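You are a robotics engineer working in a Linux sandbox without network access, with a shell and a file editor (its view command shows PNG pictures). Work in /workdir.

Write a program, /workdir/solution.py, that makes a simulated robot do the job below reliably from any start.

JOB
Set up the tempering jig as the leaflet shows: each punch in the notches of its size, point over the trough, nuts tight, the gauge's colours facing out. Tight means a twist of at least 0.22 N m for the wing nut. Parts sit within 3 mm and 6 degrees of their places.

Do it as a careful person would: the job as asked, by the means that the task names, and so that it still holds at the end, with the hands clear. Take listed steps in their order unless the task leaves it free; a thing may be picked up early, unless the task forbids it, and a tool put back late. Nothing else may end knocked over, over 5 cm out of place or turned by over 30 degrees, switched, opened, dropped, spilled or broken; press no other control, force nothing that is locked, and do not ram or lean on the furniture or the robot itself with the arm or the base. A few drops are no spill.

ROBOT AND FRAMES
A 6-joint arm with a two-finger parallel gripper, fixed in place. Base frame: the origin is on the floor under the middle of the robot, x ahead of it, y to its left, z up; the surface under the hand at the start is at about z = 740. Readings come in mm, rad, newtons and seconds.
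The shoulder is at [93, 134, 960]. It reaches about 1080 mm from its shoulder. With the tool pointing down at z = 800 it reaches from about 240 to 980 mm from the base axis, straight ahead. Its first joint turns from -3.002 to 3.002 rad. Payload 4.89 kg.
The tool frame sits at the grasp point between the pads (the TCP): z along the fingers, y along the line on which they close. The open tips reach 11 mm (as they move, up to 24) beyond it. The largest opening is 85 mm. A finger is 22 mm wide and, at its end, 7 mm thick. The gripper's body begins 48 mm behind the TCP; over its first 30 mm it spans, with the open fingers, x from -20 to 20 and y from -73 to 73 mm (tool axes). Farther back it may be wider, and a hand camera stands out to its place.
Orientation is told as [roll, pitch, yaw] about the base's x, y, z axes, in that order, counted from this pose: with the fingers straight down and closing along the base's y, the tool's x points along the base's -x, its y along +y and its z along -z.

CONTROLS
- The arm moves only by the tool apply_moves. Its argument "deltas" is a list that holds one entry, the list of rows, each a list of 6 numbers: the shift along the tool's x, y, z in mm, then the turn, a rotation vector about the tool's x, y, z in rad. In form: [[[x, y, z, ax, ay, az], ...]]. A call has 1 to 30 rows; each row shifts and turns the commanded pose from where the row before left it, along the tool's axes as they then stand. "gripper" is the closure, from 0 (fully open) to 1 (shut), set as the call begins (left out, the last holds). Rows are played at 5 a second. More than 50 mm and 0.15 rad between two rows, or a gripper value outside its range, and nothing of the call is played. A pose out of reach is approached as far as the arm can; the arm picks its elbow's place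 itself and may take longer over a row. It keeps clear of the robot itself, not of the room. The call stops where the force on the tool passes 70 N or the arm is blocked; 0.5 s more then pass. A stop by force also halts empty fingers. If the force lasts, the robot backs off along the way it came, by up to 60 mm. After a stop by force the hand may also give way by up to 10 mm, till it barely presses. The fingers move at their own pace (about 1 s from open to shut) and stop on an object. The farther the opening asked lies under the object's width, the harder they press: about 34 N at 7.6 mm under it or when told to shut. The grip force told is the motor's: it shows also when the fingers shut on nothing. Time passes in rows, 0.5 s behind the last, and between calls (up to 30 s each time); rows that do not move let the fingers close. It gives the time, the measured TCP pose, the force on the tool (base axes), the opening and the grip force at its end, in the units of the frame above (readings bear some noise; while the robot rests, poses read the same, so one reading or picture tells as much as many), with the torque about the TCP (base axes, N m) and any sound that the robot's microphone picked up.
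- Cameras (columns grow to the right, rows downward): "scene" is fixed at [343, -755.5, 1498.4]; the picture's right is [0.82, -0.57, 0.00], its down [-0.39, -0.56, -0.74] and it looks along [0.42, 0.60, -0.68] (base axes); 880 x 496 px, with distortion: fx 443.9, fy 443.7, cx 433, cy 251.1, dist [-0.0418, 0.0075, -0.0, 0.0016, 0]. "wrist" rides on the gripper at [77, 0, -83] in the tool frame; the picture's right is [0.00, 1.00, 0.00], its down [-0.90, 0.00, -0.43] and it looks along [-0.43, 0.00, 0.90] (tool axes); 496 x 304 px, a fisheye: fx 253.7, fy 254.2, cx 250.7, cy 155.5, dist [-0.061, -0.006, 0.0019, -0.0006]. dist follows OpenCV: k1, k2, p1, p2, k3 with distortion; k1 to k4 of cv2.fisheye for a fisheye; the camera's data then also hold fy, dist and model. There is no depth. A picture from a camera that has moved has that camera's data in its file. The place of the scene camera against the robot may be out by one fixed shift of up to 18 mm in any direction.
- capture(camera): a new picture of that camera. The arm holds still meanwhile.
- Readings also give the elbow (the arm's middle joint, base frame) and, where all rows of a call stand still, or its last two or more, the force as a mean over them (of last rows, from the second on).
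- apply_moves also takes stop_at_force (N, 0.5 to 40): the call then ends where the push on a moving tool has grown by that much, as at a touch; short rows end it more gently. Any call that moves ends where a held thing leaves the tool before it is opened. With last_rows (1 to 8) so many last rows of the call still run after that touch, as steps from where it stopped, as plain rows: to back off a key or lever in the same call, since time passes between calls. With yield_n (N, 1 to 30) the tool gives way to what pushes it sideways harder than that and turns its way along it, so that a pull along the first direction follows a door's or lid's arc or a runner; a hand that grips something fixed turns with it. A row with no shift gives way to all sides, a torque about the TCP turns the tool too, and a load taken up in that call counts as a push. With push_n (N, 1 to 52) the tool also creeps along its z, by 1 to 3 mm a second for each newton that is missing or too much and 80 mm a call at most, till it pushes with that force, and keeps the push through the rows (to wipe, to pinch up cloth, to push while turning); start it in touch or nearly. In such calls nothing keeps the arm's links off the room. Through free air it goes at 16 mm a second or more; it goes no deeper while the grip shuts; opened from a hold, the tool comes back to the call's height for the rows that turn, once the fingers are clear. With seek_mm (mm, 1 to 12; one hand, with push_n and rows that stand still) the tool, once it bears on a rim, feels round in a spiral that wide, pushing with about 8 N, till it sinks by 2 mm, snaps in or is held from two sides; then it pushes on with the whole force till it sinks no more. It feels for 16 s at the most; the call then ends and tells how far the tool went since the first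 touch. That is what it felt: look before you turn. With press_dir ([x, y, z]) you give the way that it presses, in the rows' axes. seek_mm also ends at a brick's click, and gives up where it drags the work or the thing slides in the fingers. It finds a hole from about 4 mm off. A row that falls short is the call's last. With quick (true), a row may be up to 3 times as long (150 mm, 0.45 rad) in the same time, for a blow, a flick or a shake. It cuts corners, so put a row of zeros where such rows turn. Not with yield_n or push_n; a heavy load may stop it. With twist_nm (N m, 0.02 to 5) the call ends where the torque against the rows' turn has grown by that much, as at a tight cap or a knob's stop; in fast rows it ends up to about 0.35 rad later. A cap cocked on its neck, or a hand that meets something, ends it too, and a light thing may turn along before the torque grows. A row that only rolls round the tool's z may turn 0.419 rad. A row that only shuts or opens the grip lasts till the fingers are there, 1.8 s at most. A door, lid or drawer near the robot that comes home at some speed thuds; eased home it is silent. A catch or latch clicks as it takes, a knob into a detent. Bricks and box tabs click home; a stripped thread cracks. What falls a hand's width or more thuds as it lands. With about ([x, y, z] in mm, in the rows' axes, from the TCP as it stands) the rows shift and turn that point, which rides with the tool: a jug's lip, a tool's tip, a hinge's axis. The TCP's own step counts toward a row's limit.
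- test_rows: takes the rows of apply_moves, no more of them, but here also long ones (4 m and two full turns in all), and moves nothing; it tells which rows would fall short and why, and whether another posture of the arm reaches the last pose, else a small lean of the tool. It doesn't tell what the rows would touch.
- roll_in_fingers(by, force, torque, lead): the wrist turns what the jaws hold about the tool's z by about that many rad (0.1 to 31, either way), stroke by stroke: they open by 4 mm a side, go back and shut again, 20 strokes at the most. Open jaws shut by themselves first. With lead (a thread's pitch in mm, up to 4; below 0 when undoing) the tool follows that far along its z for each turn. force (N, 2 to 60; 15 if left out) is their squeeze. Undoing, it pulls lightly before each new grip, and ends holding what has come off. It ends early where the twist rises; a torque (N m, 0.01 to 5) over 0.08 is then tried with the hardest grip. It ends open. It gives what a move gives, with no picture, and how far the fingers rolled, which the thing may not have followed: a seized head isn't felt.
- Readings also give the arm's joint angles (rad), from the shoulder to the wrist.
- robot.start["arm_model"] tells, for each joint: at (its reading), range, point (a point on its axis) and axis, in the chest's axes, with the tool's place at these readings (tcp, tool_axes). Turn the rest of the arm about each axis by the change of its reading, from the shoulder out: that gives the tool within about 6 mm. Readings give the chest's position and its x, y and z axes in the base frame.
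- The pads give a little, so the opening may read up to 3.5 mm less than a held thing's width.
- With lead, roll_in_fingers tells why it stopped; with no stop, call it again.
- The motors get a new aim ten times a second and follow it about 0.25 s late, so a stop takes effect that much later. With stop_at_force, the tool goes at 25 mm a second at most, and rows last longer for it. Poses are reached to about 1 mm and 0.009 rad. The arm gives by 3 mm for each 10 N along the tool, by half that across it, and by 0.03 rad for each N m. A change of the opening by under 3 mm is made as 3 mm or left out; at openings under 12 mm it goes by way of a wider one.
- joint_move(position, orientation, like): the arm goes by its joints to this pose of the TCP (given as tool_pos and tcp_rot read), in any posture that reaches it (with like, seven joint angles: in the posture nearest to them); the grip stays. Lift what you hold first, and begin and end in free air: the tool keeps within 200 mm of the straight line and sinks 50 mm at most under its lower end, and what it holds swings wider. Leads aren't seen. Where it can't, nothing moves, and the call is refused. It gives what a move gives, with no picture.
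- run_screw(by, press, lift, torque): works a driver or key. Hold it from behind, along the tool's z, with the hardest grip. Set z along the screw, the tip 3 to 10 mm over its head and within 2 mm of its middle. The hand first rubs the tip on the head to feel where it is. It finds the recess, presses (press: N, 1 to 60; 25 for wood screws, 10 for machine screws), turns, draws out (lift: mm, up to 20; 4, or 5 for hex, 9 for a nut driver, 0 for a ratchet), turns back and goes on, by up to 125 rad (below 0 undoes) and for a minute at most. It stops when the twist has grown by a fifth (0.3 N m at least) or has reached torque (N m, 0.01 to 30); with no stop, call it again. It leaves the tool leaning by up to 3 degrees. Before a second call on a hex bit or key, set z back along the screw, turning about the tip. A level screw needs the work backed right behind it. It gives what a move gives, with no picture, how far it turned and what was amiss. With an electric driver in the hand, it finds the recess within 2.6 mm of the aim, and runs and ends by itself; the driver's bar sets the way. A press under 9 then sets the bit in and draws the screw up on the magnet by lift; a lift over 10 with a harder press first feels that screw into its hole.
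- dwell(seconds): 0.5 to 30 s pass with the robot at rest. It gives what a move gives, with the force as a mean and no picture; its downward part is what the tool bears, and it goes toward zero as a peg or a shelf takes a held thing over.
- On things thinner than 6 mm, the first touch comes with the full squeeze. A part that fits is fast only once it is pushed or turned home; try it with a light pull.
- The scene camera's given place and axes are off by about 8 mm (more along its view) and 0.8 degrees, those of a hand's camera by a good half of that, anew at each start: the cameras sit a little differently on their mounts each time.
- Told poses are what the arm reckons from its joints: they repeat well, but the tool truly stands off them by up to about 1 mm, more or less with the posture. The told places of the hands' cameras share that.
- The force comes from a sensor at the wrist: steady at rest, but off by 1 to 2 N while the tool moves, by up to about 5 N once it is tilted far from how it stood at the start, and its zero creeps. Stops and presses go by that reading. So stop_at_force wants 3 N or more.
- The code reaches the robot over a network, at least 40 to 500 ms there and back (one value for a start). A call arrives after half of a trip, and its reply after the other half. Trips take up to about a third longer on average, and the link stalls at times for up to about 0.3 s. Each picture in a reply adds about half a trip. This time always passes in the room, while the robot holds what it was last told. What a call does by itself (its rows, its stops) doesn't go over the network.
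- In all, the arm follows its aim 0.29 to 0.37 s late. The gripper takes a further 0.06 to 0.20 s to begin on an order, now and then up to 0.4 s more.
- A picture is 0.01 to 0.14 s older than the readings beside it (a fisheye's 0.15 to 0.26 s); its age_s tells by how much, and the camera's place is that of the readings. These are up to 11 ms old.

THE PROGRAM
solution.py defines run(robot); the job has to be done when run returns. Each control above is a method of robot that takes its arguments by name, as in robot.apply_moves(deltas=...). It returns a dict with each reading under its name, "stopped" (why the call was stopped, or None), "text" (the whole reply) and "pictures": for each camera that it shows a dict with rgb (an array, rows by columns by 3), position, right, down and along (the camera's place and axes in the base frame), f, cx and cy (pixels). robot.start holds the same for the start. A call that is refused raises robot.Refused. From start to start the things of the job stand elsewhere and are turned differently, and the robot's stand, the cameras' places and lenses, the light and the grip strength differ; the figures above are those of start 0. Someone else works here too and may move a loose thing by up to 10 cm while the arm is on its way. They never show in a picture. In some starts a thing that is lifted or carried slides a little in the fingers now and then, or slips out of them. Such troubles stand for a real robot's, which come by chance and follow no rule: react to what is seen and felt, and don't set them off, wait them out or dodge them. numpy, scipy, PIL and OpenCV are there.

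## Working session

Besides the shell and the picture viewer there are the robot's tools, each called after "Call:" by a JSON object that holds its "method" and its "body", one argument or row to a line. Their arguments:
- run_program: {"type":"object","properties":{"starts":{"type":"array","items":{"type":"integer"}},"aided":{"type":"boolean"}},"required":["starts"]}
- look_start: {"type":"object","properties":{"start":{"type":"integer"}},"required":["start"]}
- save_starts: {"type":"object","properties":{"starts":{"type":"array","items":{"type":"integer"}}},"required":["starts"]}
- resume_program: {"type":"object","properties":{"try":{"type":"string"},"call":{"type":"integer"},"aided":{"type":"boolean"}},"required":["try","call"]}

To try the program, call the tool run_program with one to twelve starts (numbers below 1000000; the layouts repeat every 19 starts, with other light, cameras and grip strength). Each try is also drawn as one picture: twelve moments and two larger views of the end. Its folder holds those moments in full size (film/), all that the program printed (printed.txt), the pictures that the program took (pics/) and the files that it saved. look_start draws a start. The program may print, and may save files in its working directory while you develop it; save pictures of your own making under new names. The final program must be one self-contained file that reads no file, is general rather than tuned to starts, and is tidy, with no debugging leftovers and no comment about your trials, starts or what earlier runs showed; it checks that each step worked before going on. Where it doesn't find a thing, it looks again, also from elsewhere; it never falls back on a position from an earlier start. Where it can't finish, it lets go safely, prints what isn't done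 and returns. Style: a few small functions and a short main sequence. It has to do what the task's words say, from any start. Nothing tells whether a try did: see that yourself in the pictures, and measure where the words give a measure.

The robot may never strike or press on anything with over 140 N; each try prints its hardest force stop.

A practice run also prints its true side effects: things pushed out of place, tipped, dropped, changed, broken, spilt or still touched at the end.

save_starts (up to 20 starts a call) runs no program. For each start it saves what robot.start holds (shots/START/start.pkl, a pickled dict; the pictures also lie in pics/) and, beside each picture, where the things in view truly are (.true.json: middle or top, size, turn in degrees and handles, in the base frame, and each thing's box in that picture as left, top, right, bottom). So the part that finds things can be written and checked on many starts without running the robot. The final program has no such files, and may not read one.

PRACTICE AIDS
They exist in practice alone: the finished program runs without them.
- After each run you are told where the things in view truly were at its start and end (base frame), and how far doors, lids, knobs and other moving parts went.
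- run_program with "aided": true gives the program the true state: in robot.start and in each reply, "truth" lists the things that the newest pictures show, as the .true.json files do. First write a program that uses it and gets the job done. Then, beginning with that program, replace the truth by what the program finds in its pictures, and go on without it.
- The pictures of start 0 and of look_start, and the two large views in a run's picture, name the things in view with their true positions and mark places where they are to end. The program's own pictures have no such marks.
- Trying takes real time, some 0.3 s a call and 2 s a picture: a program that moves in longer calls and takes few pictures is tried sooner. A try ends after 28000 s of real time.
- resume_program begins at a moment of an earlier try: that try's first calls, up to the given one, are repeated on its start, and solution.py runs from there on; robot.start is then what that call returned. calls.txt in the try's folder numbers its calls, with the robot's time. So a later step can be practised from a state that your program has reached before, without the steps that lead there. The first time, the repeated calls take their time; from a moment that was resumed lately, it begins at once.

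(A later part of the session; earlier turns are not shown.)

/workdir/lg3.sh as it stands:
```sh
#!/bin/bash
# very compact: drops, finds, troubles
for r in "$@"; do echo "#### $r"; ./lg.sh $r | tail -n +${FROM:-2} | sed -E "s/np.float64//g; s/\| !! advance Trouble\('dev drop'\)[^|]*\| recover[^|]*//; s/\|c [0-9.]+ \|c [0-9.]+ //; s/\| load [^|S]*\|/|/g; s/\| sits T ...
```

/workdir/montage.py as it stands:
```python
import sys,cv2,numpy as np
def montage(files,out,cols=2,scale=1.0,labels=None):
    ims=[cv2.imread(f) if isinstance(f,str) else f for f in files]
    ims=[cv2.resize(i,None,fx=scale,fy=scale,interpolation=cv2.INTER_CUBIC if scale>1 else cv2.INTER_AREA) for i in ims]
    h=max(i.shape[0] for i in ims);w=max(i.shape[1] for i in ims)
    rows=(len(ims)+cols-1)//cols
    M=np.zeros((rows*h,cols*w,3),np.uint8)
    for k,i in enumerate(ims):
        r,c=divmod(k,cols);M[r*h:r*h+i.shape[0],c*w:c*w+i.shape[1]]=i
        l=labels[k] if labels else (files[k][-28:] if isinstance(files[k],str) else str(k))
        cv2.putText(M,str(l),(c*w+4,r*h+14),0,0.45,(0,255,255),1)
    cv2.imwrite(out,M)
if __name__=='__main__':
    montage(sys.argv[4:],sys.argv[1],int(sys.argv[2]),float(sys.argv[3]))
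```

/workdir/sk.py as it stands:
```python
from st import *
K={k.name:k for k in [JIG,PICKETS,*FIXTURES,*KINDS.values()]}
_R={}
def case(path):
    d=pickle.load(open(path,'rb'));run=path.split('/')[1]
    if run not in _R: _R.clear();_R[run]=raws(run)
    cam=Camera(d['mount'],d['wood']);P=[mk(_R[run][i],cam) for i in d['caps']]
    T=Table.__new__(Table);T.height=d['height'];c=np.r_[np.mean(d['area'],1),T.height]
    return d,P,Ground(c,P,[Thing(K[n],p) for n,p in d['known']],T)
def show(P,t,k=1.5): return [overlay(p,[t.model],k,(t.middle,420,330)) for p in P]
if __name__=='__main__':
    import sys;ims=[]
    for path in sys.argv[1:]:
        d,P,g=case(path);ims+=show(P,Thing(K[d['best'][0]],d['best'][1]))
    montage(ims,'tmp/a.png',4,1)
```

Call:
{"method": "run_program", "body": {
  "starts": [58,45,46,47,48,49,51,52],
  "aided": true
}}

```text
start 58: the program ran to its end; ended at 1784 s after 788 calls; force stops 0; side effects: none; picture: runs/024_start58/film.png
truly, at the start (base frame, mm): tempering jig base middle [695.0, -105.0, 784.0], turned -90.0 degrees; firebrick strip middle [758.0, 107.0, 748.0], turned -12.0 degrees; copper comb middle [729.0, 189.0, 749.0], turned -2.0 degrees; steel comb middle [558.0, 88.0, 757.0], turned 84.0 degrees; quench trough middle [846.0, -71.0, 748.0], turned -93.0 degrees; small hardened punch middle [839.0, -312.0, 748.0], turned -94.0 degrees; medium hardened punch middle [710.0, -307.0, 749.0], turned -12.0 degrees; large hardened punch middle [705.0, -372.0, 751.0], turned 4.0 degrees; large hardened punch middle [523.0, -118.0, 751.0], turned -95.0 degrees; medium hardened punch middle [921.0, -436.0, 749.0], turned 42.0 degrees; small hardened punch middle [497.0, -267.0, 748.0], turned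 125.0 degrees; clamp bar middle [719.0, 235.0, 751.0], turned -1.0 degrees; spacer sleeve middle [598.0, -434.0, 762.0], turned -174.0 degrees; brass collar middle [836.0, -410.0, 744.0], turned -17.0 degrees; spacer sleeve middle [570.0, -534.0, 762.0], turned -122.0 degrees; brass collar middle [426.0, -298.0, 744.0], turned -79.0 degrees
truly, at the end (base frame, mm): tempering jig base middle [695.0, -105.0, 784.0], turned -90.0 degrees; firebrick strip middle [752.0, -104.0, 758.0], turned -90.0 degrees; copper comb middle [752.0, -105.0, 775.0], turned -90.0 degrees; steel comb middle [708.0, -105.0, 767.0], turned 90.0 degrees; quench trough middle [653.0, -105.0, 758.0], turned -90.0 degrees; small hardened punch middle [723.0, -10.0, 785.0], turned 179.0 degrees; medium hardened punch middle [719.0, -162.0, 783.0], turned 179.0 degrees; large hardened punch middle [717.0, -86.0, 782.0], turned 180.0 degrees; large hardened punch middle [716.0, -123.0, 782.0], turned 179.0 degrees; medium hardened punch middle [719.0, -48.0, 783.0], turned -180.0 degrees; small hardened punch middle [721.0, -200.0, 785.0], turned -180.0 degrees; clamp bar middle [725.0, -105.0, 804.0], turned 90.0 degrees; spacer sleeve middle [725.0, -239.0, 772.0], turned 80.0 degrees; brass collar middle [724.0, 30.0, 806.0], turned 59.0 degrees; spacer sleeve middle [726.0, 31.0, 772.0], turned -79.0 degrees; brass collar middle [725.0, -240.0, 806.0], turned 157.0 degrees
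Stopped: dev: too many surveys. Not done: nut, cover, gauge, thermometer

start 45: the program ran to its end; ended at 830 s after 363 calls; force stops 0; side effects: none; picture: runs/024_start45/film.png
truly, at the start (base frame, mm): tempering jig base middle [645.0, -155.0, 784.0], turned -90.0 degrees; firebrick strip middle [584.0, 35.0, 748.0], turned -2.0 degrees; copper comb middle [562.0, 102.0, 749.0], turned 8.0 degrees; steel comb middle [715.0, 181.0, 757.0], turned -16.0 degrees; quench trough middle [794.0, -132.0, 748.0], turned -88.0 degrees; small hardened punch middle [967.0, -425.0, 748.0], turned -25.0 degrees; medium hardened punch middle [395.0, -561.0, 749.0], turned -162.0 degrees; large hardened punch middle [538.0, -397.0, 751.0], turned 87.0 degrees; large hardened punch middle [584.0, -425.0, 751.0], turned -88.0 degrees; medium hardened punch middle [802.0, -387.0, 749.0], turned -93.0 degrees; small hardened punch middle [657.0, -410.0, 748.0], turned 60.0 degrees; clamp bar middle [700.0, 366.0, 751.0], turned 174.0 degrees; spacer sleeve middle [437.0, -385.0, 762.0], turned -16.0 degrees; brass collar middle [484.0, -335.0, 744.0], turned 6.0 degrees; spacer sleeve middle [744.0, -462.0, 762.0], turned 130.0 degrees; brass collar middle [666.0, -504.0, 744.0], turned 124.0 degrees
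truly, at the end (base frame, mm): tempering jig base middle [645.0, -155.0, 784.0], turned -90.0 degrees; firebrick strip middle [702.0, -156.0, 758.0], turned -90.0 degrees; copper comb middle [702.0, -155.0, 775.0], turned 90.0 degrees; steel comb middle [658.0, -155.0, 767.0], turned 90.0 degrees; quench trough middle [603.0, -155.0, 758.0], turned -90.0 degrees; small hardened punch middle [967.0, -425.0, 748.0], turned -27.0 degrees; medium hardened punch middle [395.0, -561.0, 749.0], turned -162.0 degrees; large hardened punch middle [538.0, -397.0, 751.0], turned 87.0 degrees; large hardened punch middle [584.0, -425.0, 751.0], turned -88.0 degrees; medium hardened punch middle [802.0, -387.0, 749.0], turned -93.0 degrees; small hardened punch middle [672.0, -250.0, 785.0], turned -180.0 degrees; spacer sleeve middle [437.0, -385.0, 762.0], turned -16.0 degrees; brass collar middle [484.0, -335.0, 744.0], turned 6.0 degrees; spacer sleeve middle [744.0, -462.0, 762.0], turned 130.0 degrees; brass collar middle [666.0, -504.0, 744.0], turned 124.0 degrees; heat cover middle [700.0, 275.0, 756.0], turned 8.0 degrees
Stopped: there was no free way. Not done: small punch, medium punch, medium punch, large punch, large punch, sleeve, sleeve, bar, collar, collar, nut, nut, cover, gauge, thermometer

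start 46: the program ran to its end; ended at 2019 s after 890 calls; force stops 0; side effects: none; picture: runs/024_start46/film.png
truly, at the start (base frame, mm): tempering jig base middle [595.0, -155.0, 784.0], turned -90.0 degrees; firebrick strip middle [615.0, 35.0, 748.0], turned 5.0 degrees; copper comb middle [633.0, 99.0, 749.0], turned -2.0 degrees; steel comb middle [668.0, 146.0, 757.0], turned -2.0 degrees; quench trough middle [740.0, -145.0, 748.0], turned -90.0 degrees; small hardened punch middle [692.0, -410.0, 748.0], turned -88.0 degrees; medium hardened punch middle [396.0, -19.0, 749.0], turned 98.0 degrees; large hardened punch middle [388.0, -577.0, 751.0], turned -167.0 degrees; large hardened punch middle [422.0, -371.0, 751.0], turned 101.0 degrees; medium hardened punch middle [752.0, -346.0, 749.0], turned -91.0 degrees; small hardened punch middle [545.0, -368.0, 748.0], turned -3.0 degrees; clamp bar middle [673.0, 203.0, 751.0], turned 4.0 degrees; spacer sleeve middle [548.0, -533.0, 762.0], turned 73.0 degrees; brass collar middle [735.0, -470.0, 744.0], turned -3.0 degrees; spacer sleeve middle [860.0, -456.0, 762.0], turned -30.0 degrees; brass collar middle [351.0, -449.0, 744.0], turned -24.0 degrees
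truly, at the end (base frame, mm): tempering jig base middle [595.0, -155.0, 784.0], turned -90.0 degrees; firebrick strip middle [652.0, -155.0, 758.0], turned 90.0 degrees; copper comb middle [653.0, -155.0, 775.0], turned 90.0 degrees; steel comb middle [608.0, -155.0, 767.0], turned 90.0 degrees; quench trough middle [553.0, -155.0, 758.0], turned 90.0 degrees; small hardened punch middle [622.0, -60.0, 785.0], turned -180.0 degrees; medium hardened punch middle [619.0, -212.0, 783.0], turned 180.0 degrees; large hardened punch middle [617.0, -136.0, 782.0], turned 180.0 degrees; large hardened punch middle [617.0, -175.0, 782.0], turned -180.0 degrees; medium hardened punch middle [620.0, -98.0, 783.0], turned -180.0 degrees; small hardened punch middle [622.0, -251.0, 785.0], turned -179.0 degrees; clamp bar middle [625.0, -154.0, 804.0], turned -90.0 degrees; spacer sleeve middle [625.0, -290.0, 772.0], turned -149.0 degrees; brass collar middle [624.0, -19.0, 806.0], turned 59.0 degrees; brass collar middle [625.0, -290.0, 806.0], turned -103.0 degrees; heat cover middle [667.0, -155.0, 811.0], turned 90.0 degrees
The jig is set up.

start 47: the program ran to its end; ended at 1674 s after 817 calls; force stops 0; side effects: none; picture: runs/024_start47/film.png
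truly, at the start (base frame, mm): tempering jig base middle [595.0, -205.0, 784.0], turned -90.0 degrees; firebrick strip middle [638.0, -2.0, 748.0], turned 9.0 degrees; copper comb middle [563.0, 318.0, 749.0], turned -17.0 degrees; steel comb middle [630.0, 76.0, 757.0], turned 2.0 degrees; quench trough middle [737.0, -231.0, 748.0], turned -90.0 degrees; small hardened punch middle [297.0, -249.0, 748.0], turned -179.0 degrees; medium hardened punch middle [513.0, -504.0, 749.0], turned 94.0 degrees; large hardened punch middle [850.0, -544.0, 751.0], turned 104.0 degrees; large hardened punch middle [670.0, -431.0, 751.0], turned 47.0 degrees; medium hardened punch middle [755.0, -455.0, 749.0], turned -88.0 degrees; small hardened punch middle [419.0, -360.0, 748.0], turned -67.0 degrees; clamp bar middle [645.0, 146.0, 751.0], turned 1.0 degrees; spacer sleeve middle [582.0, -627.0, 762.0], turned 55.0 degrees; brass collar middle [500.0, -612.0, 744.0], turned -90.0 degrees; spacer sleeve middle [470.0, -673.0, 762.0], turned 109.0 degrees; brass collar middle [268.0, -564.0, 744.0], turned 116.0 degrees
truly, at the end (base frame, mm): tempering jig base middle [595.0, -205.0, 784.0], turned -90.0 degrees; firebrick strip middle [652.0, -204.0, 758.0], turned 90.0 degrees; copper comb middle [652.0, -204.0, 775.0], turned 90.0 degrees; steel comb middle [608.0, -204.0, 767.0], turned 90.0 degrees; quench trough middle [553.0, -205.0, 758.0], turned 90.0 degrees; small hardened punch middle [622.0, -300.0, 785.0], turned 180.0 degrees; medium hardened punch middle [619.0, -262.0, 783.0], turned 180.0 degrees; large hardened punch middle [617.0, -185.0, 782.0], turned 180.0 degrees; large hardened punch middle [617.0, -224.0, 782.0], turned 180.0 degrees;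 medium hardened punch middle [619.0, -148.0, 783.0], turned -180.0 degrees; small hardened punch middle [622.0, -109.0, 785.0], turned 180.0 degrees; clamp bar middle [625.0, -205.0, 804.0], turned -90.0 degrees; brass collar middle [625.0, -70.0, 806.0], turned -68.0 degrees; spacer sleeve middle [625.0, -339.0, 772.0], turned -113.0 degrees; brass collar middle [624.0, -340.0, 806.0], turned 11.0 degrees; heat cover middle [666.0, -205.0, 811.0], turned -90.0 degrees
The jig is set up.

start 48: the program ran to its end; ended at 1343 s after 628 calls; force stops 0; side effects: none; picture: runs/024_start48/film.png
truly, at the start (base frame, mm): tempering jig base middle [695.0, -205.0, 784.0], turned -90.0 degrees; firebrick strip middle [528.0, -19.0, 748.0], turned 85.0 degrees; copper comb middle [745.0, 15.0, 749.0], turned -173.0 degrees; steel comb middle [831.0, 80.0, 757.0], turned -9.0 degrees; quench trough middle [840.0, -195.0, 748.0], turned -90.0 degrees; small hardened punch middle [785.0, -447.0, 748.0], turned -92.0 degrees; medium hardened punch middle [458.0, -213.0, 749.0], turned 74.0 degrees; large hardened punch middle [563.0, -449.0, 751.0], turned 86.0 degrees; large hardened punch middle [379.0, -511.0, 751.0], turned -86.0 degrees; medium hardened punch middle [832.0, -447.0, 749.0], turned 88.0 degrees; small hardened punch middle [667.0, -499.0, 748.0], turned 31.0 degrees; clamp bar middle [655.0, 135.0, 751.0], turned 2.0 degrees; spacer sleeve middle [506.0, -495.0, 762.0], turned -148.0 degrees; brass collar middle [829.0, -685.0, 744.0], turned 91.0 degrees; spacer sleeve middle [617.0, -409.0, 762.0], turned 43.0 degrees; brass collar middle [459.0, -652.0, 744.0], turned 88.0 degrees
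truly, at the end (base frame, mm): tempering jig base middle [695.0, -205.0, 784.0], turned -90.0 degrees; copper comb middle [752.0, -204.0, 775.0], turned 90.0 degrees; steel comb middle [708.0, -204.0, 767.0], turned -90.0 degrees; quench trough middle [653.0, -204.0, 758.0], turned 90.0 degrees; small hardened punch middle [721.0, -109.0, 785.0], turned 180.0 degrees; medium hardened punch middle [718.0, -261.0, 783.0], turned 179.0 degrees; large hardened punch middle [716.0, -186.0, 782.0], turned -180.0 degrees; large hardened punch middle [716.0, -223.0, 782.0], turned 179.0 degrees; medium hardened punch middle [718.0, -147.0, 783.0], turned 180.0 degrees; small hardened punch middle [721.0, -300.0, 785.0], turned -180.0 degrees; clamp bar middle [726.0, -205.0, 804.0], turned 90.0 degrees; spacer sleeve middle [726.0, -339.0, 772.0], turned 157.0 degrees; brass collar middle [880.0, -622.0, 744.0], turned 91.0 degrees; spacer sleeve middle [725.0, -69.0, 772.0], turned 54.0 degrees; brass collar middle [726.0, -340.0, 806.0], turned 45.0 degrees; heat cover middle [640.0, 260.0, 756.0], turned -163.0 degrees
Stopped: the collar could not be got hold of. Not done: collar, nut, nut, cover, gauge, thermometer

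start 49: the program ran to its end; ended at 2388 s after 959 calls; force stops 0; side effects: none; picture: runs/024_start49/film.png
truly, at the start (base frame, mm): tempering jig base middle [645.0, -105.0, 784.0], turned -90.0 degrees; firebrick strip middle [641.0, 86.0, 748.0], turned 5.0 degrees; copper comb middle [682.0, 160.0, 749.0], turned 3.0 degrees; steel comb middle [652.0, 211.0, 757.0], turned -1.0 degrees; quench trough middle [790.0, -95.0, 748.0], turned -90.0 degrees; small hardened punch middle [762.0, -380.0, 748.0], turned -84.0 degrees; medium hardened punch middle [439.0, -231.0, 749.0], turned 57.0 degrees; large hardened punch middle [689.0, -360.0, 751.0], turned -89.0 degrees; large hardened punch middle [584.0, -402.0, 751.0], turned -79.0 degrees; medium hardened punch middle [875.0, -386.0, 749.0], turned 128.0 degrees; small hardened punch middle [641.0, -398.0, 748.0], turned -85.0 degrees; clamp bar middle [742.0, 256.0, 751.0], turned 0.0 degrees; spacer sleeve middle [847.0, -520.0, 762.0], turned 29.0 degrees; brass collar middle [812.0, -285.0, 744.0], turned -84.0 degrees; spacer sleeve middle [486.0, -370.0, 762.0], turned 19.0 degrees; brass collar middle [359.0, -358.0, 744.0], turned 90.0 degrees
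truly, at the end (base frame, mm): tempering jig base middle [645.0, -105.0, 784.0], turned -90.0 degrees; firebrick strip middle [703.0, -105.0, 758.0], turned 90.0 degrees; copper comb middle [703.0, -105.0, 775.0], turned 90.0 degrees; steel comb middle [658.0, -104.0, 767.0], turned -90.0 degrees; quench trough middle [604.0, -105.0, 758.0], turned 90.0 degrees; small hardened punch middle [671.0, -9.0, 785.0], turned 179.0 degrees; medium hardened punch middle [669.0, -162.0, 783.0], turned 180.0 degrees; large hardened punch middle [667.0, -85.0, 782.0], turned 179.0 degrees; large hardened punch middle [667.0, -124.0, 782.0], turned 179.0 degrees; medium hardened punch middle [669.0, -47.0, 783.0], turned 179.0 degrees; small hardened punch middle [672.0, -200.0, 785.0], turned -180.0 degrees; clamp bar middle [676.0, -104.0, 804.0], turned -90.0 degrees; spacer sleeve middle [676.0, 31.0, 772.0], turned -22.0 degrees; brass collar middle [676.0, 30.0, 806.0], turned 80.0 degrees; spacer sleeve middle [676.0, -240.0, 772.0], turned -85.0 degrees; brass collar middle [676.0, -241.0, 806.0], turned -21.0 degrees
The jig is set up.

start 51: the program ran to its end; ended at 1880 s after 871 calls; force stops 0; side effects: none; picture: runs/024_start51/film.png
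truly, at the start (base frame, mm): tempering jig base middle [645.0, -155.0, 784.0], turned -90.0 degrees; firebrick strip middle [503.0, 41.0, 748.0], turned 2.0 degrees; copper comb middle [640.0, 88.0, 749.0], turned -4.0 degrees; steel comb middle [668.0, 134.0, 757.0], turned -179.0 degrees; quench trough middle [801.0, -157.0, 748.0], turned -87.0 degrees; small hardened punch middle [742.0, -388.0, 748.0], turned -91.0 degrees; medium hardened punch middle [528.0, -430.0, 749.0], turned -84.0 degrees; large hardened punch middle [656.0, -410.0, 751.0], turned -62.0 degrees; large hardened punch middle [576.0, -391.0, 751.0], turned -95.0 degrees; medium hardened punch middle [794.0, -424.0, 749.0], turned 109.0 degrees; small hardened punch middle [396.0, -227.0, 748.0], turned 167.0 degrees; clamp bar middle [688.0, 192.0, 751.0], turned -7.0 degrees; spacer sleeve middle [853.0, -655.0, 762.0], turned -150.0 degrees; brass collar middle [533.0, -573.0, 744.0], turned 125.0 degrees; spacer sleeve middle [477.0, -421.0, 762.0], turned 134.0 degrees; brass collar middle [414.0, -285.0, 744.0], turned -130.0 degrees
truly, at the end (base frame, mm): tempering jig base middle [645.0, -155.0, 784.0], turned -90.0 degrees; copper comb middle [703.0, -154.0, 775.0], turned -90.0 degrees; steel comb middle [658.0, -155.0, 767.0], turned -90.0 degrees; quench trough middle [604.0, -155.0, 758.0], turned 90.0 degrees; small hardened punch middle [673.0, -60.0, 785.0], turned 180.0 degrees; medium hardened punch middle [669.0, -212.0, 783.0], turned -180.0 degrees; large hardened punch middle [666.0, -136.0, 782.0], turned 180.0 degrees; large hardened punch middle [666.0, -174.0, 782.0], turned 180.0 degrees; medium hardened punch middle [669.0, -97.0, 783.0], turned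 -180.0 degrees; small hardened punch middle [672.0, -250.0, 785.0], turned -180.0 degrees; clamp bar middle [676.0, -154.0, 804.0], turned -90.0 degrees; spacer sleeve middle [675.0, -19.0, 772.0], turned 157.0 degrees; brass collar middle [676.0, -20.0, 806.0], turned 158.0 degrees; spacer sleeve middle [675.0, -289.0, 772.0], turned 21.0 degrees; brass collar middle [676.0, -290.0, 806.0], turned 158.0 degrees; heat cover middle [623.0, 287.0, 756.0], turned -177.0 degrees
Stopped: the nut did not reach its place. Not done: nut, cover, gauge, thermometer

start 52: the program ran to its end; ended at 1873 s after 908 calls; force stops 0; side effects: none; picture: runs/024_start52/film.png
truly, at the start (base frame, mm): tempering jig base middle [645.0, -155.0, 784.0], turned -90.0 degrees; firebrick strip middle [595.0, 43.0, 748.0], turned -6.0 degrees; copper comb middle [713.0, 102.0, 749.0], turned 1.0 degrees; steel comb middle [654.0, 143.0, 757.0], turned 4.0 degrees; quench trough middle [796.0, -96.0, 748.0], turned -87.0 degrees; small hardened punch middle [771.0, -416.0, 748.0], turned -110.0 degrees; medium hardened punch middle [561.0, -461.0, 749.0], turned -81.0 degrees; large hardened punch middle [693.0, -420.0, 751.0], turned -81.0 degrees; large hardened punch middle [504.0, -650.0, 751.0], turned -96.0 degrees; medium hardened punch middle [922.0, -453.0, 749.0], turned -46.0 degrees; small hardened punch middle [421.0, -408.0, 748.0], turned 56.0 degrees; clamp bar middle [750.0, 194.0, 751.0], turned 2.0 degrees; spacer sleeve middle [368.0, -515.0, 762.0], turned 38.0 degrees; brass collar middle [410.0, -180.0, 744.0], turned 80.0 degrees; spacer sleeve middle [830.0, -649.0, 762.0], turned 38.0 degrees; brass collar middle [641.0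, -338.0, 744.0], turned 45.0 degrees
truly, at the end (base frame, mm): tempering jig base middle [645.0, -155.0, 784.0], turned -90.0 degrees; copper comb middle [702.0, -155.0, 775.0], turned 90.0 degrees; steel comb middle [658.0, -155.0, 767.0], turned 90.0 degrees; quench trough middle [603.0, -154.0, 758.0], turned -90.0 degrees; small hardened punch middle [672.0, -60.0, 785.0], turned -180.0 degrees; medium hardened punch middle [669.0, -212.0, 783.0], turned -180.0 degrees; large hardened punch middle [667.0, -175.0, 782.0], turned -180.0 degrees; large hardened punch middle [667.0, -136.0, 782.0], turned 180.0 degrees; medium hardened punch middle [669.0, -98.0, 783.0], turned 180.0 degrees; small hardened punch middle [672.0, -251.0, 785.0], turned -180.0 degrees; clamp bar middle [676.0, -156.0, 804.0], turned 90.0 degrees; spacer sleeve middle [675.0, -290.0, 772.0], turned -168.0 degrees; brass collar middle [676.0, -290.0, 806.0], turned 14.0 degrees; spacer sleeve middle [675.0, -19.0, 772.0], turned 21.0 degrees; brass collar middle [675.0, -21.0, 806.0], turned -114.0 degrees; heat cover middle [718.0, -156.0, 811.0], turned -90.0 degrees
The jig is set up.
```

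```bash
cd /workdir; cat tmp/t9.out; cat lg.sh; W=400 FROM=1 ./lg3.sh 024_start45 024_start48 | tail -60
```

```text
0 26 trou:0/0w3 smal:0/11 smal:0/12 medi:10/10 slee:30/30 nut:30/32w39>0/0w40>0/0w40>0/0w40> nut:20/20w39>30/31w40>0/0w40>0/0w40> ther:45/45w6>45/45w44
1 35 trou:10/10w54 smal:0/11 smal:0/12 medi:10/10 medi:11/0 larg:0/11 nut:30/31w39>0/0w40>0/0w40>0/0w40> nut:20/17w20>20/41w40>0/0w40>0/0w40> ther:24/24w44>30/35w44
2 26 trou:0/0w54 smal:0/11 smal:0/12 medi:0/0>0/0 larg:20/20 nut:20/41w39>0/0w40>0/0w40>0/0w40> nut:30/31w39>0/0w40>0/0w40>0/0w40> ther:2/1w44>30/35w44
3 34 trou:0/0w3 smal:0/11 smal:0/12 medi:NOPLAN[ 973. -522.] coll:20/20s(9s)>0/0 nut:30/31w39>0/0w40>0/0w40>0/0w40> nut:20/41w39>0/0w40>0/0w40>0/0w40> ther:45/59w44>30/35w44
4 22 trou:0/0w3 smal:0/11 smal:NOPLAN[ 965. -509.] nut:30/31w39>0/0w40>0/0w40>0/0w40> nut:30/32w39>0/0w40>0/0w40>0/0w40> ther:10/15w44>30/35w44
5 24 trou:0/0w54 smal:0/11 smal:0/12 nut:30/31w39>0/0w40>0/0w40>0/0w40> nut:30/32w39>0/0w40>0/0w40>0/0w40> ther:45/47w6>45/45w44
6 36 trou:0/0w54 smal:0/11 smal:0/12 slee:10/10 nut:30/32w39>0/0w40>0/0w40>0/0w40> nut:30/31w39>0/0w40>0/0w40>0/0w40> ther:2/16w44
7 37 trou:0/0w3 smal:0/11 smal:NOPLAN[ 966. -425.] nut:30/31w39>0/0w40>0/0w40>0/0w40> nut:30/32w39>0/0w40>0/0w40>0/0w40> ther:25/44w44
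8 62 trou:0/0w3 smal:0/11 smal:0/11 slee:10/10 nut:30/31w39>0/0w40>0/0w40>0/0w40> nut:10/51w39>0/0w40>0/0w40>0/0w40> ther:10/16w44(24s)>30/35w44(11s)
9 223 trou:0/0w3 smal:0/11 smal:0/11 larg:20/20(37s) slee:0/0(8s) slee:10/10(21s) coll:0/0(9s) nut:30/32w39(10s)>0/0w40>0/0w40>0/0w40> nut:30/31w39(8s)>0/0w40>0/0w40(8s)>0/0w40> cove:0/0(15s) ther:24/43w44(15s)
10 263 trou:0/0w3 stee:0/0(12s) copp:0/0(13s) smal:0/11(15s) smal:0/12(18s) medi:0/0(11s) large punch:MISSING slee:0/0(10s) coll:30/30(12s) nut:20/42w39(16s)>0/0w40(10s)>0/0w40(9s)>0/0w40> nut:0/3w20(48s)>30/31w40>0/0w40>0/0w40> ther:38/41w6(15s)>30/61w6>45/45w44
11 93 trou:0/0w3(8s) bric:0/0(13s) stee:0/0(11s) smal:0/11(10s) smal:0/12(11s) slee:10/10 nut:30/31w39>0/0w40>0/0w40>0/0w40> nut:30/31w39>0/0w40>0/0w40>0/0w40> ther:30/37w44
13 67 trou:10/10w54 smal:0/11 smal:0/12 slee:30/30 nut:30/31w39>0/0w40>0/0w40>0/0w40> nut:20/19w20(10s)>30/31w40>0/0w40>0/0w40> ther:30/37w44
12 93 trou:0/0w3 smal:0/11 smal:0/12 medi:20/20 larg:30/30 nut:0/1w39(11s)>30/31w40>0/0w40>0/0w40> nut:30/31w39>0/0w40>0/0w40>0/0w40> ther:NOPLAN[1088. -218.]
14 63 trou:0/0w3 smal:0/11 smal:0/12 medi:15/10 slee:30/30 nut:30/32w39>0/0w40>0/0w40>0/0w40> nut:30/32w39>0/0w40>0/0w40>0/0w40> ther:33/34w44
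15 58 trou:0/0w3 smal:0/11 smal:0/12 medi:NOPLAN[ 932. -488.] coll:10/10 nut:30/31w39>0/0w40>0/0w40>0/0w40> nut:30/32w39>0/0w40>0/0w40>0/0w40> ther:30/35w44
16 53 trou:0/0w3 smal:0/11 smal:0/12 coll:10/10 nut:30/32w39>0/0w40>0/0w40>0/0w40> nut:20/20w39(8s)>30/31w40>0/0w40>0/0w40> ther:54/43w44
17 45 trou:0/0w54 smal:0/11 smal:0/12 medi:10/10 coll:20/20 nut:30/31w39>0/0w40>0/0w40>0/0w40> nut:30/31w39>0/0w40>0/0w40>0/0w40> ther:20/42w44
18 41 trou:0/0w3 smal:0/11 smal:0/12 coll:20/20 nut:30/32w39>0/0w40>0/0w40>0/0w40> nut:0/3w20>30/31w40>0/0w40>0/0w40> ther:34/38w44>30/35w44
#!/bin/bash
# compact log: one line per transfer
grep -v '#' runs/$1/log.txt | grep -v STATE | sed -E 's/^\[([0-9]+)\] +/\1 /; s/ +/ /g; s/\[ /[/g; s/ \]/]/g; s/\. / /g; s/\.\]/]/g' | awk '{t=$1; $1=""; if ($2=="==") printf "\n%s%s",t,$0; else if ($2=="confirm") printf " |c %s",$NF; else if ($2=="lowered") printf " |low %s %s %s",$3,$4,$5; else if ($2=="picked") printf " |w%s",$4; else printf " |%s",$0}'; echo
#### 024_start45
 | find ['leaflet', 'rack', 'block'] -> block[749, -545, 764]:0.59 rack[659, -738, 760]:0.54 pickets[659, -738, 866]:1.00 leaflet[934, -154, 873]:0.48 4 | find 14 -> thermometer[829, -521, 753]:0.43/112/-0 small punch[965, -425, 749]:0.47 sleeve[743, -462, 762]:0.51 20 | find ['thermometer'] -> 0 | find ['thermometer', 'sleeve'] -> sleeve[743, -462, 762]:0.52 1 | find ['gauge', 'thermometer'] -> g
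520 == trough [794 -133 749] (True, 3, 11, 0, 0) |w2.7 | !! lower Trouble('a move was cut short') 0.56 | fallen trough[689, -131, 788]:0.67 [-0.23 -0.15 0.96]
566 == trough [689 -131 788] (True, 54, 68, 13, 3) |w46.5 | !! lower Trouble('a move was cut short') 0.51 | fallen trough[690, -130, 789]:0.65 [-0.23 -0.16 0.96]
608 == trough [690 -130 789] (True, 54, 68, 13, 3) |w54.0 |OK
667 == brick [584 35 749] (True, 20, 34, 0, 0) |w20.1 | !! lower Trouble('a move was cut short') 0.94 | fallen brick[580, 35, 749]:0.78 [-0 -0 1]
716 == brick [580 35 749] (True, 20, 34, 0, 0) |w20.1 | load [0.6 -0.6 37.3] 2.12 SLID | load [6.6 3.4 102.1] 3.73 SLID | load [3.2 8.6 102.1] 6.06 SLID | !! sits Lost('the brick could not be got hold of') 0.23 | fallen brick[699, -60, 782]:0.77 [0.19 0.07 0.98]
837 == brick [699 -60 782] (True, 20, 28, 10, 1) |w20.4 |OK
866 == steel comb [715 181 758] (True, 11, 25, 0, 0) |w10.8 |OK
905 == copper comb [561 101 750] (True, 20, 34, 0, 0) |w20.1 |OK
936 == small punch [657 -409 749] (True, 16, 30, 0, 11) |w15.9 |OK
971 == small punch [966 -425 749] (False, 16, 24, 22, 22) |w16.5 | !! lower Trouble('there was no free way') 0.59 | !! lower Trouble('there was no free way') 0.59 | !! lower Trouble('there was no free way') 0.59 | !! lower Trouble('there was no free way') 0.59 | !! lower Trouble('there was no free way') 0.59 | !! lower Trouble('there was no free way') 0.59 | !! lower Trouble('there was no free way
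#### 024_start48
 | find ['leaflet', 'rack', 'block'] -> block[800, -594, 764]:0.65 leaflet[982, -205, 874]:0.62 rack[711, -788, 761]:0.54 pickets[711, -788, 867]:1.00 4 | find 14 -> small punch[661, -502, 750]:0.48 copper comb[745, 15, 751]:0.62 collar[829, -685, 746]:0.62 20 | find ['thermometer'] -> thermometer[961, -461, 771]:0.73/0/0 1 | find ['nut'] -> nut[696, -429, 750]:0.71/90/0 1 | find ['nut'] -> nut[74
448 == trough [841 -195 750] (True, 3, 17, 0, 0) |w3.0 |OK
485 == brick [529 -19 750] (True, 20, 34, 0, 0) |w20.0 |OK
520 == steel comb [832 80 759] (True, 11, 25, 0, 0) |w10.7 |OK
565 == copper comb [745 15 751] (True, 20, 34, 0, 0) |w20.0 |OK
604 == small punch [667 -499 750] (True, 16, 30, 0, 11) |w15.9 |OK
650 == small punch [786 -447 750] (True, 16, 30, 0, 11) |w15.9 |OK
696 == medium punch [458 -213 751] (True, 19, 33, 0, 0) |w18.9 |OK
744 == medium punch [832 -446 751] (True, 19, 33, 0, 0) |w18.9 |OK
786 == large punch [380 -510 753] (True, 22, 36, 0, 0) |w21.8 |OK
825 == large punch [563 -449 753] (True, 22, 36, 0, 0) |w21.8 | load [0.7 1.3 -143.2] 1.25 |OK
939 == sleeve [507 -494 763] (True, 18, 32, 0, 0) |w16.6 |OK
990 == sleeve [618 -408 763] (True, 18, 32, 0, 0) |w17.8 |OK
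1028 == bar [655 135 752] (True, 10.6, 25, 0, 0) |w11.8 |OK
1060 == collar [460 -652 746] (True, 23, 37, 0, 0) |w22.9 |OK
1090 == collar [829 -685 746] (True, 23, 37, 38, 37) |c 0.81 | !! confirm Lost('the collar could not be got hold of') 0.02 | fallen collar[880, -621, 746]:0.71 [0 -0 1]
1120 == collar [880 -621 746] (True, 23, 31, 30, 30) |c 0.82 | !! confirm Lost('the collar could not be got hold of') 0.0 | fallen collar[880, -621, 746]:0.69 [0 -0 1]
1143 == collar [880 -621 746] (True, 23, 31, 29, 30) |c 0.84 | !! confirm Lost('the collar could not be got hold of') 0.0 | fallen collar[880, -621, 746]:0.69 [0 -0 1]
1166 == collar [880 -621 746] (True, 23, 31, 30, 30) |c 0.83 | !! confirm Lost('the collar could not be got hold of') 0.0 | fallen collar[880, -621, 746]:0.71 [0 -0 1]
1189 == collar [880 -621 746] (True, 23, 31, 30, 30) |c 0.86 | !! confirm Lost('the collar could not be got hold of') 0.0 | fallen collar[880, -621, 746]:0.71 [0 -0 1]
1209 == collar [880 -621 746] (True, 23, 31, 30, 30) |c 0.78 | !! confirm Lost('the collar could not be got hold of') 0.0 | fallen collar[880, -621, 746]:0.70 [0 -0 1]
1231 == collar [880 -621 746] (True, 23, 31, 30, 30) |c 0.81 | !! confirm Lost('the collar could not be got hold of') 0.0 | fallen collar[880, -621, 746]:0.74 [0 -0 1]
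1254 == collar [880 -621 746] (True, 23, 31, 30, 30) |c 0.85 | !! confirm Lost('the collar could not be got hold of') 0.0 | fallen collar[880, -621, 746]:0.72 [0 -0 1]
1279 == collar [880 -621 746] (True, 23, 31, 30, 30) |c 0.83 | !! confirm Lost('the collar could not be got hold of') 0.0 | fallen collar[880, -621, 746]:0.74 [0 -0 1]
1306 == collar [880 -621 746] (True, 23, 31, 30, 30) |c 0.85 | !! confirm Lost('the collar could not be got hold of') 0.0 | fallen collar[880, -621, 746]:0.71 [0 -0 1]
1340 == collar [880 -621 746] (True, 23, 31, 30, 30) |c 0.81 | !! confirm Lost('the collar could not be got hold of') 0.0 | fallen collar[880, -621, 746]:0.73 [0 -0 1]
1376 == collar [880 -621 746] (True, 23, 31, 30, 30) |c 0.88 | !! confirm Lost('the collar could not be got hold of') 0.0
```

```bash
cd /workdir && W=600 FROM=1 ./lg3.sh 024_start58 024_start51 | grep -v '|OK *$' | tail -60
```

```text
#### 024_start58
 | find ['leaflet', 'rack', 'block'] -> leaflet[981, -104, 873]:0.67 block[800, -494, 763]:0.59 rack[710, -687, 760]:0.49 pickets[710, -687, 866]:1.00 4 | find 14 -> small punch[497, -267, 749]:0.57 thermometer[896, -535, 754]:0.58/115/1 trough[846, -71, 749]:0.60 20 | find ['thermometer'] -> 0 | find 5 -> large punch[523, -117, 752]:0.63 1 | find ['thermometer', 'nut'] -> nut[561, -378, 749]:0.72/89/1 1 | fallen thermometer[929, -593, 753]:0.60/114/5 [0.08 0.91 -0.41]| fallen nut[642, 45, 758]:0.06/87/-11 [-0.19 0.98 0.05]| fallen nut[773, 13, 761]:0.15/4/4 [0.07 -0.03 1]| fallen nut[891, 90,
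1279 == nut [561 -378 749] (False, (39.5), 53, 29, 30) |w40.0 | fallen nut[558, -380, 751]:0.64/1/1 [0.02 -0.01 1]
1331 == nut [558 -380 751] (True, 16.5, 30, 0, 0) |w16.8 | screwed |OK| find ['cover', 'gauge', 'thermometer', 'nut'] -> cover[841, 358, 757]:0.64 gauge[475, -116, 754]:0.67 nut[819, -617, 749]:0.72/90/-2 thermometer[930, -594, 753]:0.56/114/1 4 | find ['thermometer'] -> thermometer[929, -594, 753]:0.52/114/0 1 | fallen nut[935, -598, 770]:0.10/40/30 [0.5 0.39 0.77]| fallen nut[693, -128, 801]:0.17/83/-2 [-0.03 0.99 0.12]| fallen nut[695, -19, 798]:0.19/102/26 [0.43 0.88 -0.21]| stock missing ['nut'] | !! advance Trouble('no nut was found') 0.25 | find ['cover', 'gauge', 'thermometer', 'nut'] 
#### 024_start51
 | find ['leaflet', 'rack', 'block'] -> block[750, -545, 764]:0.63 leaflet[936, -148, 873]:0.59 rack[660, -738, 761]:0.53 pickets[660, -738, 867]:1.00 4 | find 14 -> sleeve[854, -656, 763]:0.50 small punch[396, -227, 749]:0.60 thermometer[653, -499, 754]:0.62/113/-4 20 | find ['sleeve'] -> sleeve[854, -656, 763]:0.51 1 | find ['thermometer'] -> thermometer[652, -499, 754]:0.53/112/0 1 | find ['nut'] -> nut[903, -460, 750]:0.60/90/0 1 | find ['nut'] -> nut[438, -559, 749]:0.71/89/0 1 | stock missing []
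1130 == nut [438 -559 749] (False, (39.5), 53, 30, 30) |w39.9 | fallen nut[438, -560, 752]:0.71/1/0 [0 -0.02 1]
1472 == nut [903 -460 750] (False, 20.5, 34, 20, 20) | !! pick Lost('the nut could not be got hold of') 0.73 | fallen nut[902, -457, 749]:0.64/90/17 [0.29 0.96 0]
1513 == nut [902 -457 749] (False, 20.5, 34, 20, 36) | !! pick Lost('the nut could not be got hold of') 0.67 | fallen nut[903, -454, 749]:0.63/90/17 [0.29 0.96 0]
1551 == nut [903 -454 749] (False, 20.5, 34, 20, 36) | !! pick Lost('the nut could not be got hold of') 0.72 | fallen nut[903, -451, 749]:0.61/90/17 [0.3 0.96 0]
1589 == nut [903 -451 749] (False, 20.5, 34, 20, 37) | !! pick Lost('the nut could not be got hold of') 0.7 | fallen nut[904, -448, 749]:0.61/90/17 [0.3 0.96 0.01]
1631 == nut [904 -448 749] (False, 20.5, 34, 20, 37) | !! pick Lost('the nut could not be got hold of') 0.71 | fallen nut[906, -445, 749]:0.57/90/17 [0.3 0.95 -0]
1666 == nut [906 -445 749] (False, 20.5, 34, 20, 37) | !! pick Lost('the nut could not be got hold of') 0.73 | fallen nut[906, -442, 749]:0.59/90/17 [0.29 0.96 -0]
1703 == nut [906 -442 749] (False, 20.5, 34, 20, 37) | !! pick Lost('the nut could not be got hold of') 0.74 | fallen nut[907, -439, 749]:0.60/90/17 [0.29 0.96 0.01]
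1736 == nut [907 -439 749] (False, 20.5, 34, 20, 36) | !! pick Lost('the nut could not be got hold of') 0.73 | fallen nut[909, -436, 749]:0.60/90/17 [0.3 0.96 0.01]
1768 == nut [909 -436 749] (False, 20.5, 34, 20, 37) | !! pick Lost('the nut could not be got hold of') 0.74 | fallen nut[910, -432, 749]:0.60/90/17 [0.29 0.96 0.01]
1804 == nut [910 -432 749] (False, 20.5, 34, 10, 26) |w21.7 | fallen nut[528, -429, 749]:0.71/89/-17 [-0.29 0.96 0.01]
1852 == nut [528 -429 749] (False, 20.5, 34, 10, 6) |w18.5 | fallen nut[523, -409, 749]:0.69/90/17 [0.29 0.96 -0.01]
1899 == nut [523 -409 749] (False, 20.5, 34, 10, 7) |w18.9 | fallen nut[509, -416, 749]:0.73/90/-18 [-0.32 0.95 -0]| !! fill Trouble('the nut did not reach its place') 0.74
```

```bash
cd /workdir && W=500 FROM=2 ./lg3.sh 024_start46 024_start47 024_start49 024_start52 | grep -v '[0-9] |OK *$' | tail -70
```

```text
#### 024_start46
630 == copper comb [632 99 751] (True, 20, 34, 0, 0) |w19.9 | load [0.6 2.1 21] 1.15 | !! lower Trouble('the copper comb did not go in') 0.72 | load [-0.3 4.1 -102] 2.24 SLID | fallen copper comb[341, 261, 751]:0.70 [0 -0 1]
1230 == nut [512 -427 750] (False, (39.5), 53, 29, 31) |w40.2 | fallen nut[518, -420, 752]:0.67/1/0 [0.01 -0.01 1]
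1276 == nut [518 -420 752] (True, 16.5, 30, 0, 0) |w16.8 | screwed |OK
1592 == nut [520 -658 750] (False, (39.5), 53, 10, 51) |w40.2 | fallen nut[458, -640, 752]:0.68/1/1 [0.01 -0 1]
1628 == nut [458 -640 752] (True, 16.5, 30, 0, 0) |w16.8 | screwed |OK
1841 == cover [601 303 757] (True, 19.4, 33, 0, 0) |w19.9 |OK| warming 0.73 | warming 0.01 | colours flip False
1879 == gauge [358 -241 755] (True, 12, 26, 0, 0) |w12.1 | warming 0.73 | warming -0.0 | colours flip False |OK
1927 == thermometer [816 -517 764] (False, 44.2, 58, 10, 16) |w43.3 | fallen thermometer[527, -438, 754]:0.63/114/1 [0.02 0.91 -0.41]
#### 024_start47
1101 == nut [284 -437 750] (False, (39.5), 53, 29, 31) |w40.0 | fallen nut[278, -439, 753]:0.72/0/-0 [-0 -0 1]
1132 == nut [278 -439 753] (True, 16.5, 30, 0, 0) |w16.7 | screwed |OK
1390 == nut [321 -579 750] (False, (39.5), 53, 29, 31) |w40.0 | fallen nut[317, -579, 753]:0.76/0/0 [0 -0 1]
1442 == nut [317 -579 753] (True, 16.5, 30, 0, 0) |w16.7 | screwed |OK
1675 == cover [744 219 758] (True, 19.4, 33, 0, 0) |w20.0 |OK| warming -0.01 | warming -0.79 | colours flip True
1711 == gauge [391 -135 756] (True, 12, 26, 0, 0) |w12.1 | warming 0.74 | warming 0.0 | colours flip False |OK
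#### 024_start49
576 == steel comb [653 210 759] (True, 11, 25, 0, 0) |w10.8 | load [0.1 3.2 43.5] 1.17 | !! lower Trouble('the steel comb did not go in') 0.66 | fallen steel comb[401, 159, 759]:0.75 [-0 0 1]
978 == large punch [585 -403 752] (True, 22, 36, 0, 0) |w22.0 | load [0.9 -1.7 -108.9] 1.3 SLID | !! lower Trouble('the large punch did not go in') 0.68 | load [1 -0.9 -180.5] 1.5 SLID | fallen large punch[379, -201, 752]:0.50 [0 0 1]
1091 == large punch [379 -201 752] (True, 22, 36, 0, 0) |w22.0 | load [0.9 0.9 0] 1.31 SLID |OK
1523 == nut [449 -444 750] (False, (39.5), 53, 30, 30) |w40.0 | fallen nut[399, -441, 752]:0.60/0/0 [0 -0.01 1]
1561 == nut [399 -441 752] (True, 16.5, 30, 0, 0) |w16.9 | screwed |OK
1788 == nut [524 -434 750] (False, (39.5), 53, 29, 31) |w40.0 | fallen nut[518, -441, 752]:0.67/0/0 [0 -0 1]
1824 == nut [518 -441 752] (True, 16.5, 30, 0, 0) |w16.9 | screwed |OK
2073 == cover [622 370 757] (True, 19.4, 33, 0, 0) |w20.2 |OK| warming -0.08 | warming -0.82 | colours flip True
2120 == gauge [462 -28 755] (True, 12, 26, 0, 0) |w11.9 | warming 0.84 | warming -0.01 | colours flip False |OK
2168 == thermometer [666 -505 755] (True, 44.2, 58, 30, 37) |w43.6 | !! lower Trouble('a move was cut short') 0.6 | fallen thermometer[676, -502, 755]:0.52/112/3 [0.05 0.93 -0.37]
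2210 == thermometer [676 -502 755] (True, 44.2, 58, 38, 30) |c 0.78 | !! confirm Lost('the thermometer could not be got hold of') 0.83 | fallen thermometer[676, -502, 755]:0.53/112/7 [0.13 0.92 -0.38]
#### 024_start52
471 == trough [797 -96 749] (True, 3, 11, 0, 0) |w2.7 | !! lower Trouble('a move was cut short') 0.64 | fallen trough[815, -98, 749]:0.63 [-0 -0.01 1]
510 == trough [815 -98 749] (True, 54, 62, 0, 0) |w53.6 | !! lower Trouble('a move was cut short') 0.53 | fallen trough[836, -101, 749]:0.52 [0 0.05 1]
1165 == nut [625 -387 749] (False, (39.5), 53, 29, 30) |w39.9 | fallen nut[498, -420, 752]:0.64/1/0 [0.01 -0.01 1]
1196 == nut [498 -420 752] (True, 16.5, 30, 0, 0) |w16.7 | screwed |OK
1519 == nut [629 -446 749] (False, (39.5), 53, 29, 31) |w39.9 | fallen nut[619, -440, 752]:0.63/0/0 [0 -0 1]
1553 == nut [619 -440 752] (True, 16.5, 30, 0, 0) |w16.7 | screwed |OK
1802 == cover [687 323 757] (True, 19.4, 33, 0, 0) |w20.1 | !! lower Trouble('a move was cut short') 0.7 | fallen cover[680, 344, 758]:0.70 [-0 -0 1]
1835 == cover [680 344 758] (True, 19.4, 33, 0, 0) |w20.1 |OK| warming 0.01 | warming -0.86 | colours flip True
1875 == gauge [388 6 754] (True, 12, 26, 0, 0) |w12.2 | warming 0.72 | warming -0.01 | colours flip False |OK
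```

```bash
cd /workdir && cat dv.py t28.py; ls runs/024_start45 runs/024_start51; grep -n "971\]\|97[0-9]\] \|98[0-9]\] " runs/024_start45/log.txt | cut -c1-260 | head -30; for r in 022_start22 022_start23 023_start22; do ./lg.sh $r | grep -E "== (small|medium) punch \[9" | cut -c1-300; done
```

```text
import pickle,time,glob
from lib import *
from montage import montage
np.set_printoptions(suppress=True,linewidth=170,precision=2)
def load(run):
    L=pickle.load(open(f'runs/{run}/log.pkl','rb'));mount=Camera()
    for l in L: l['P']=Picture(l['pic'],l['pose'],l['width'],mount)
    mount.wood=commonest_wood([l['P'] for l in L[:16]])
    return L
def overlay(P,O,k=3,crop=None,g=1.4,mask=False,others=()):
    im=cv2.resize(cv2.cvtColor(P.rgb,cv2.COLOR_RGB2BGR),None,fx=k,fy=k,interpolation=cv2.INTER_CUBIC)
    im=np.clip(255*(im/255.)**(1/g),0,255).astype(np.uint8)
    if mask:
        m=cv2.resize(P.usable,None,fx=k,fy=k,interpolation=cv2.INTER_NEAREST);im[m==0,2]=np.minimum(255,im[m==0,2].astype(int)+60)
    for S,T in O:
        i,_=visible_edges(P,S,T,[o for o in list(O)+list(others) if o[1] is not T]);uv=P.project(apply(T,S.points[i]))
        for p in uv: cv2.circle(im,tuple(int(v) for v in np.round(((p+.5)*k-.5)*16)),11,(0,255,0),-1,cv2.LINE_AA,4)
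    if crop is not None:
        ctr=P.project(np.array(crop[0],float));M=np.float32([[1,0,crop[1]/2-ctr[0]*k],[0,1,crop[2]/2-ctr[1]*k]])
        im=cv2.warpAffine(im,M,(crop[1],crop[2]))
    return im
def runname(s): return f'008_start{s}' if s<10 else f'009_start{s}'
def loadfound(s):
    L=load(runname(s));d=pickle.load(open(f'tmp/found{s}.pkl','rb'));L[0]['P'].camera.mount[:]=d['mount']
    for l in L:l['P'].usable=l['P'].clear_of_hand()
    K={k.name:k for k in [JIG,PICKETS,*FIXTURES,*KINDS.values()]}
    return [l['P'] for l in L if l['tag']=='survey'],[Thing(K[n],p,m) for n,p,m in d['things']],d['outline']
import json
NAMES={'firebrick strip':'brick','quench trough':'trough','clamp bar':'bar','spacer sleeve':'sleeve','brass collar':'collar','heat cover':'cover','tempering jig base':'jig'}
def truths(s):
    out={}
    for f in glob.glob(f'shots/{s}/pics/*.true.json'):
        t=json.load(open(f))
        for x in (t if isinstance(t,list) else t['things']): out[(NAMES.get(x['name'],x['name'].replace('hardened ','')),*x['centre'][:2])]=x
    return out
def check(s,F):
    bad=[]
    for (n,x,y),t in truths(s).items():
        d=min([np.hypot(*(f.middle[:2]-(x,y))) for f in F if f.kind.name==n] or [999])
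        if d>3.5: bad.append((n,x,y,round(d)))
    return bad
from sk import *
import sys
def work(path):
    cv2.setNumThreads(1)
    d,P,g=case(path);t0=time.time();G=[Thing(K[n],p) for n,p in d['guesses']];l=G[-1];G+=[Thing(l.kind,raised(l.pose,-f)) for f in np.arange(12,l.middle[2]-740,12)]
    b=find_fallen([K[n] for n in d['kinds']],G,d['area'],g)
    F,T,cam=state(sorted(glob.glob(path.rsplit('/',1)[0]+'/s[0-9]*.pkl'),key=lambda s:int(s.split('/s')[-1][:-4]))[-1])
    seat=seats(F[0].pose)[sum(t.placed for t in F)];l=min([t for t in F if t.kind is b.kind and not t.placed],key=lambda t:np.linalg.norm(t.middle-SHOULDER));O=Obstacles([t for t in F if t is not l],T);t1=time.time()
    p=plan_transfer(b,seat,O,T)
    print(path[5:],b.kind.name,round(b.merit,2),b.middle.round(),b.pose[2,:3].round(2),p and (p[2],p[0].width,np.degrees(lean_and_yaw(p[0].on(b.pose))[0]).round(),p[1][2,:3]),f'{time.time()-t1:.0f}s',flush=True)
if __name__=='__main__':
    from multiprocessing import Pool
    Pool(2).map(work,sys.argv[1:],1)
runs/024_start45:
calls.txt
film
film.png
log.txt
pics
pics.pkl
printed.txt
s1.pkl
s2.pkl
s3.pkl
s4.pkl
s5.pkl
seek118.pkl
seek138.pkl
seek157.pkl
seek201.pkl
seek245.pkl
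solution.py
stock118.pkl

runs/024_start51:
calls.txt
film
film.png
log.txt
pics
pics.pkl
printed.txt
s1.pkl
s10.pkl
s11.pkl
s12.pkl
s13.pkl
s14.pkl
s15.pkl
s16.pkl
s2.pkl
s3.pkl
s4.pkl
s5.pkl
s6.pkl
s7.pkl
s8.pkl
s9.pkl
seek504.pkl
seek632.pkl
seek651.pkl
seek671.pkl
seek691.pkl
seek711.pkl
seek731.pkl
seek751.pkl
seek771.pkl
seek791.pkl
seek817.pkl
seek843.pkl
seek870.pkl
solution.py
stock107.pkl
428:[971] == small punch [ 966. -425.  749.] (False, 16, 24, 22, 22, [440.0, 100.0, 749.0])
429:[974] #339 t755 apply {'gripper': 0.7176470588235294, 'rows': 22, 'sum': [-250.14, 91.53, 93.53, -0.34, -0.18, -1.09]} -> p[934.7, -427.2, 822.2] r[0.211, -0.342, -0.51] F[0.8, -0.8, 0.2] M[0.08, 0.2, 0.07] w24.3 g0.0  {'mean force': [1.0, -0.84, -0.18]}
430:[975] #340 capture 127
431:[975]   confirm [ 0.   0.4 -0.   0.   0.  -2.9] 0.58
432:[975] #341 t756 apply {'rows': 1, 'sum': [-0.19, 0.49, 15.08, 0.0, -0.0, 0.0]} -> p[941.1, -426.8, 809.2] r[0.211, -0.342, -0.518] F[1.1, -0.8, -0.1] M[0.09, 0.19, 0.1] w24.3 g0.1  
433:[977] #342 t759 apply {'stop_at_force': 6, 'rows': 11, 'sum': [-0.04, 0.07, 40.15, -0.0, 0.0, -0.0]} -> p[956.8, -426.3, 771.4] r[0.211, -0.342, -0.518] F[0.5, -0.8, 0.0] M[0.11, 0.14, 0.07] w24.3 g0.0  {'mean force': [0.55, -0.81, -0.01]}
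434:[977] #343 capture 128
435:[977]   confirm [ 0.5  0.1  0.   0.  -0.  -0.6] 0.59
436:[978] #344 t760 apply {'gripper': 1.0, 'rows': 1, 'sum': [0.0, 0.0, 0.0, 0.0, 0.0, 0.0]} -> p[956.8, -426.3, 771.6] r[0.211, -0.342, -0.518] F[0.6, -0.9, 0.3] M[0.1, 0.14, 0.09] w16.5 g43.8  {'mean force': [0.63, -0.92, 0.13]}
437:[979] #345 t761 apply {'rows': 1, 'sum': [0.0, 0.0, 0.0, 0.0, 0.0, 0.0]} -> p[956.8, -426.3, 771.6] r[0.211, -0.342, -0.518] F[0.4, -1.2, 0.3] M[0.13, 0.14, 0.1] w16.5 g43.9  {'mean force': [0.6, -1.03, 0.29]}
438:[979] #346 capture 129
439:[980] #347 t762 apply {'rows': 3, 'sum': [-3.97, 2.1, -11.02, 0.0, -0.0, 0.0]} -> p[956.6, -426.3, 783.5] r[0.211, -0.342, -0.518] F[0.2, -0.7, -2.5] M[0.08, 0.07, 0.06] w16.5 g43.2  
440:[980]   picked w 16.5
441:[983] !! lower Trouble('there was no free way') 0.59
442:[983] recover there was no free way [ 956.6 -426.3  783.5] 16.5
443:[985] #348 t766 apply {'rows': 3, 'sum': [0.0, 0.0, 0.0, 0.0, 0.0, 0.0]} -> p[956.6, -426.3, 783.3] r[0.211, -0.342, -0.518] F[0.3, -0.4, -2.6] M[0.05, 0.06, 0.04] w16.5 g44.0  {'mean force': [0.32, -0.54, -2.53]}
444:[989] !! lower Trouble('there was no free way') 0.59
445:[989] recover there was no free way [ 956.6 -426.3  783.3] 16.5
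```

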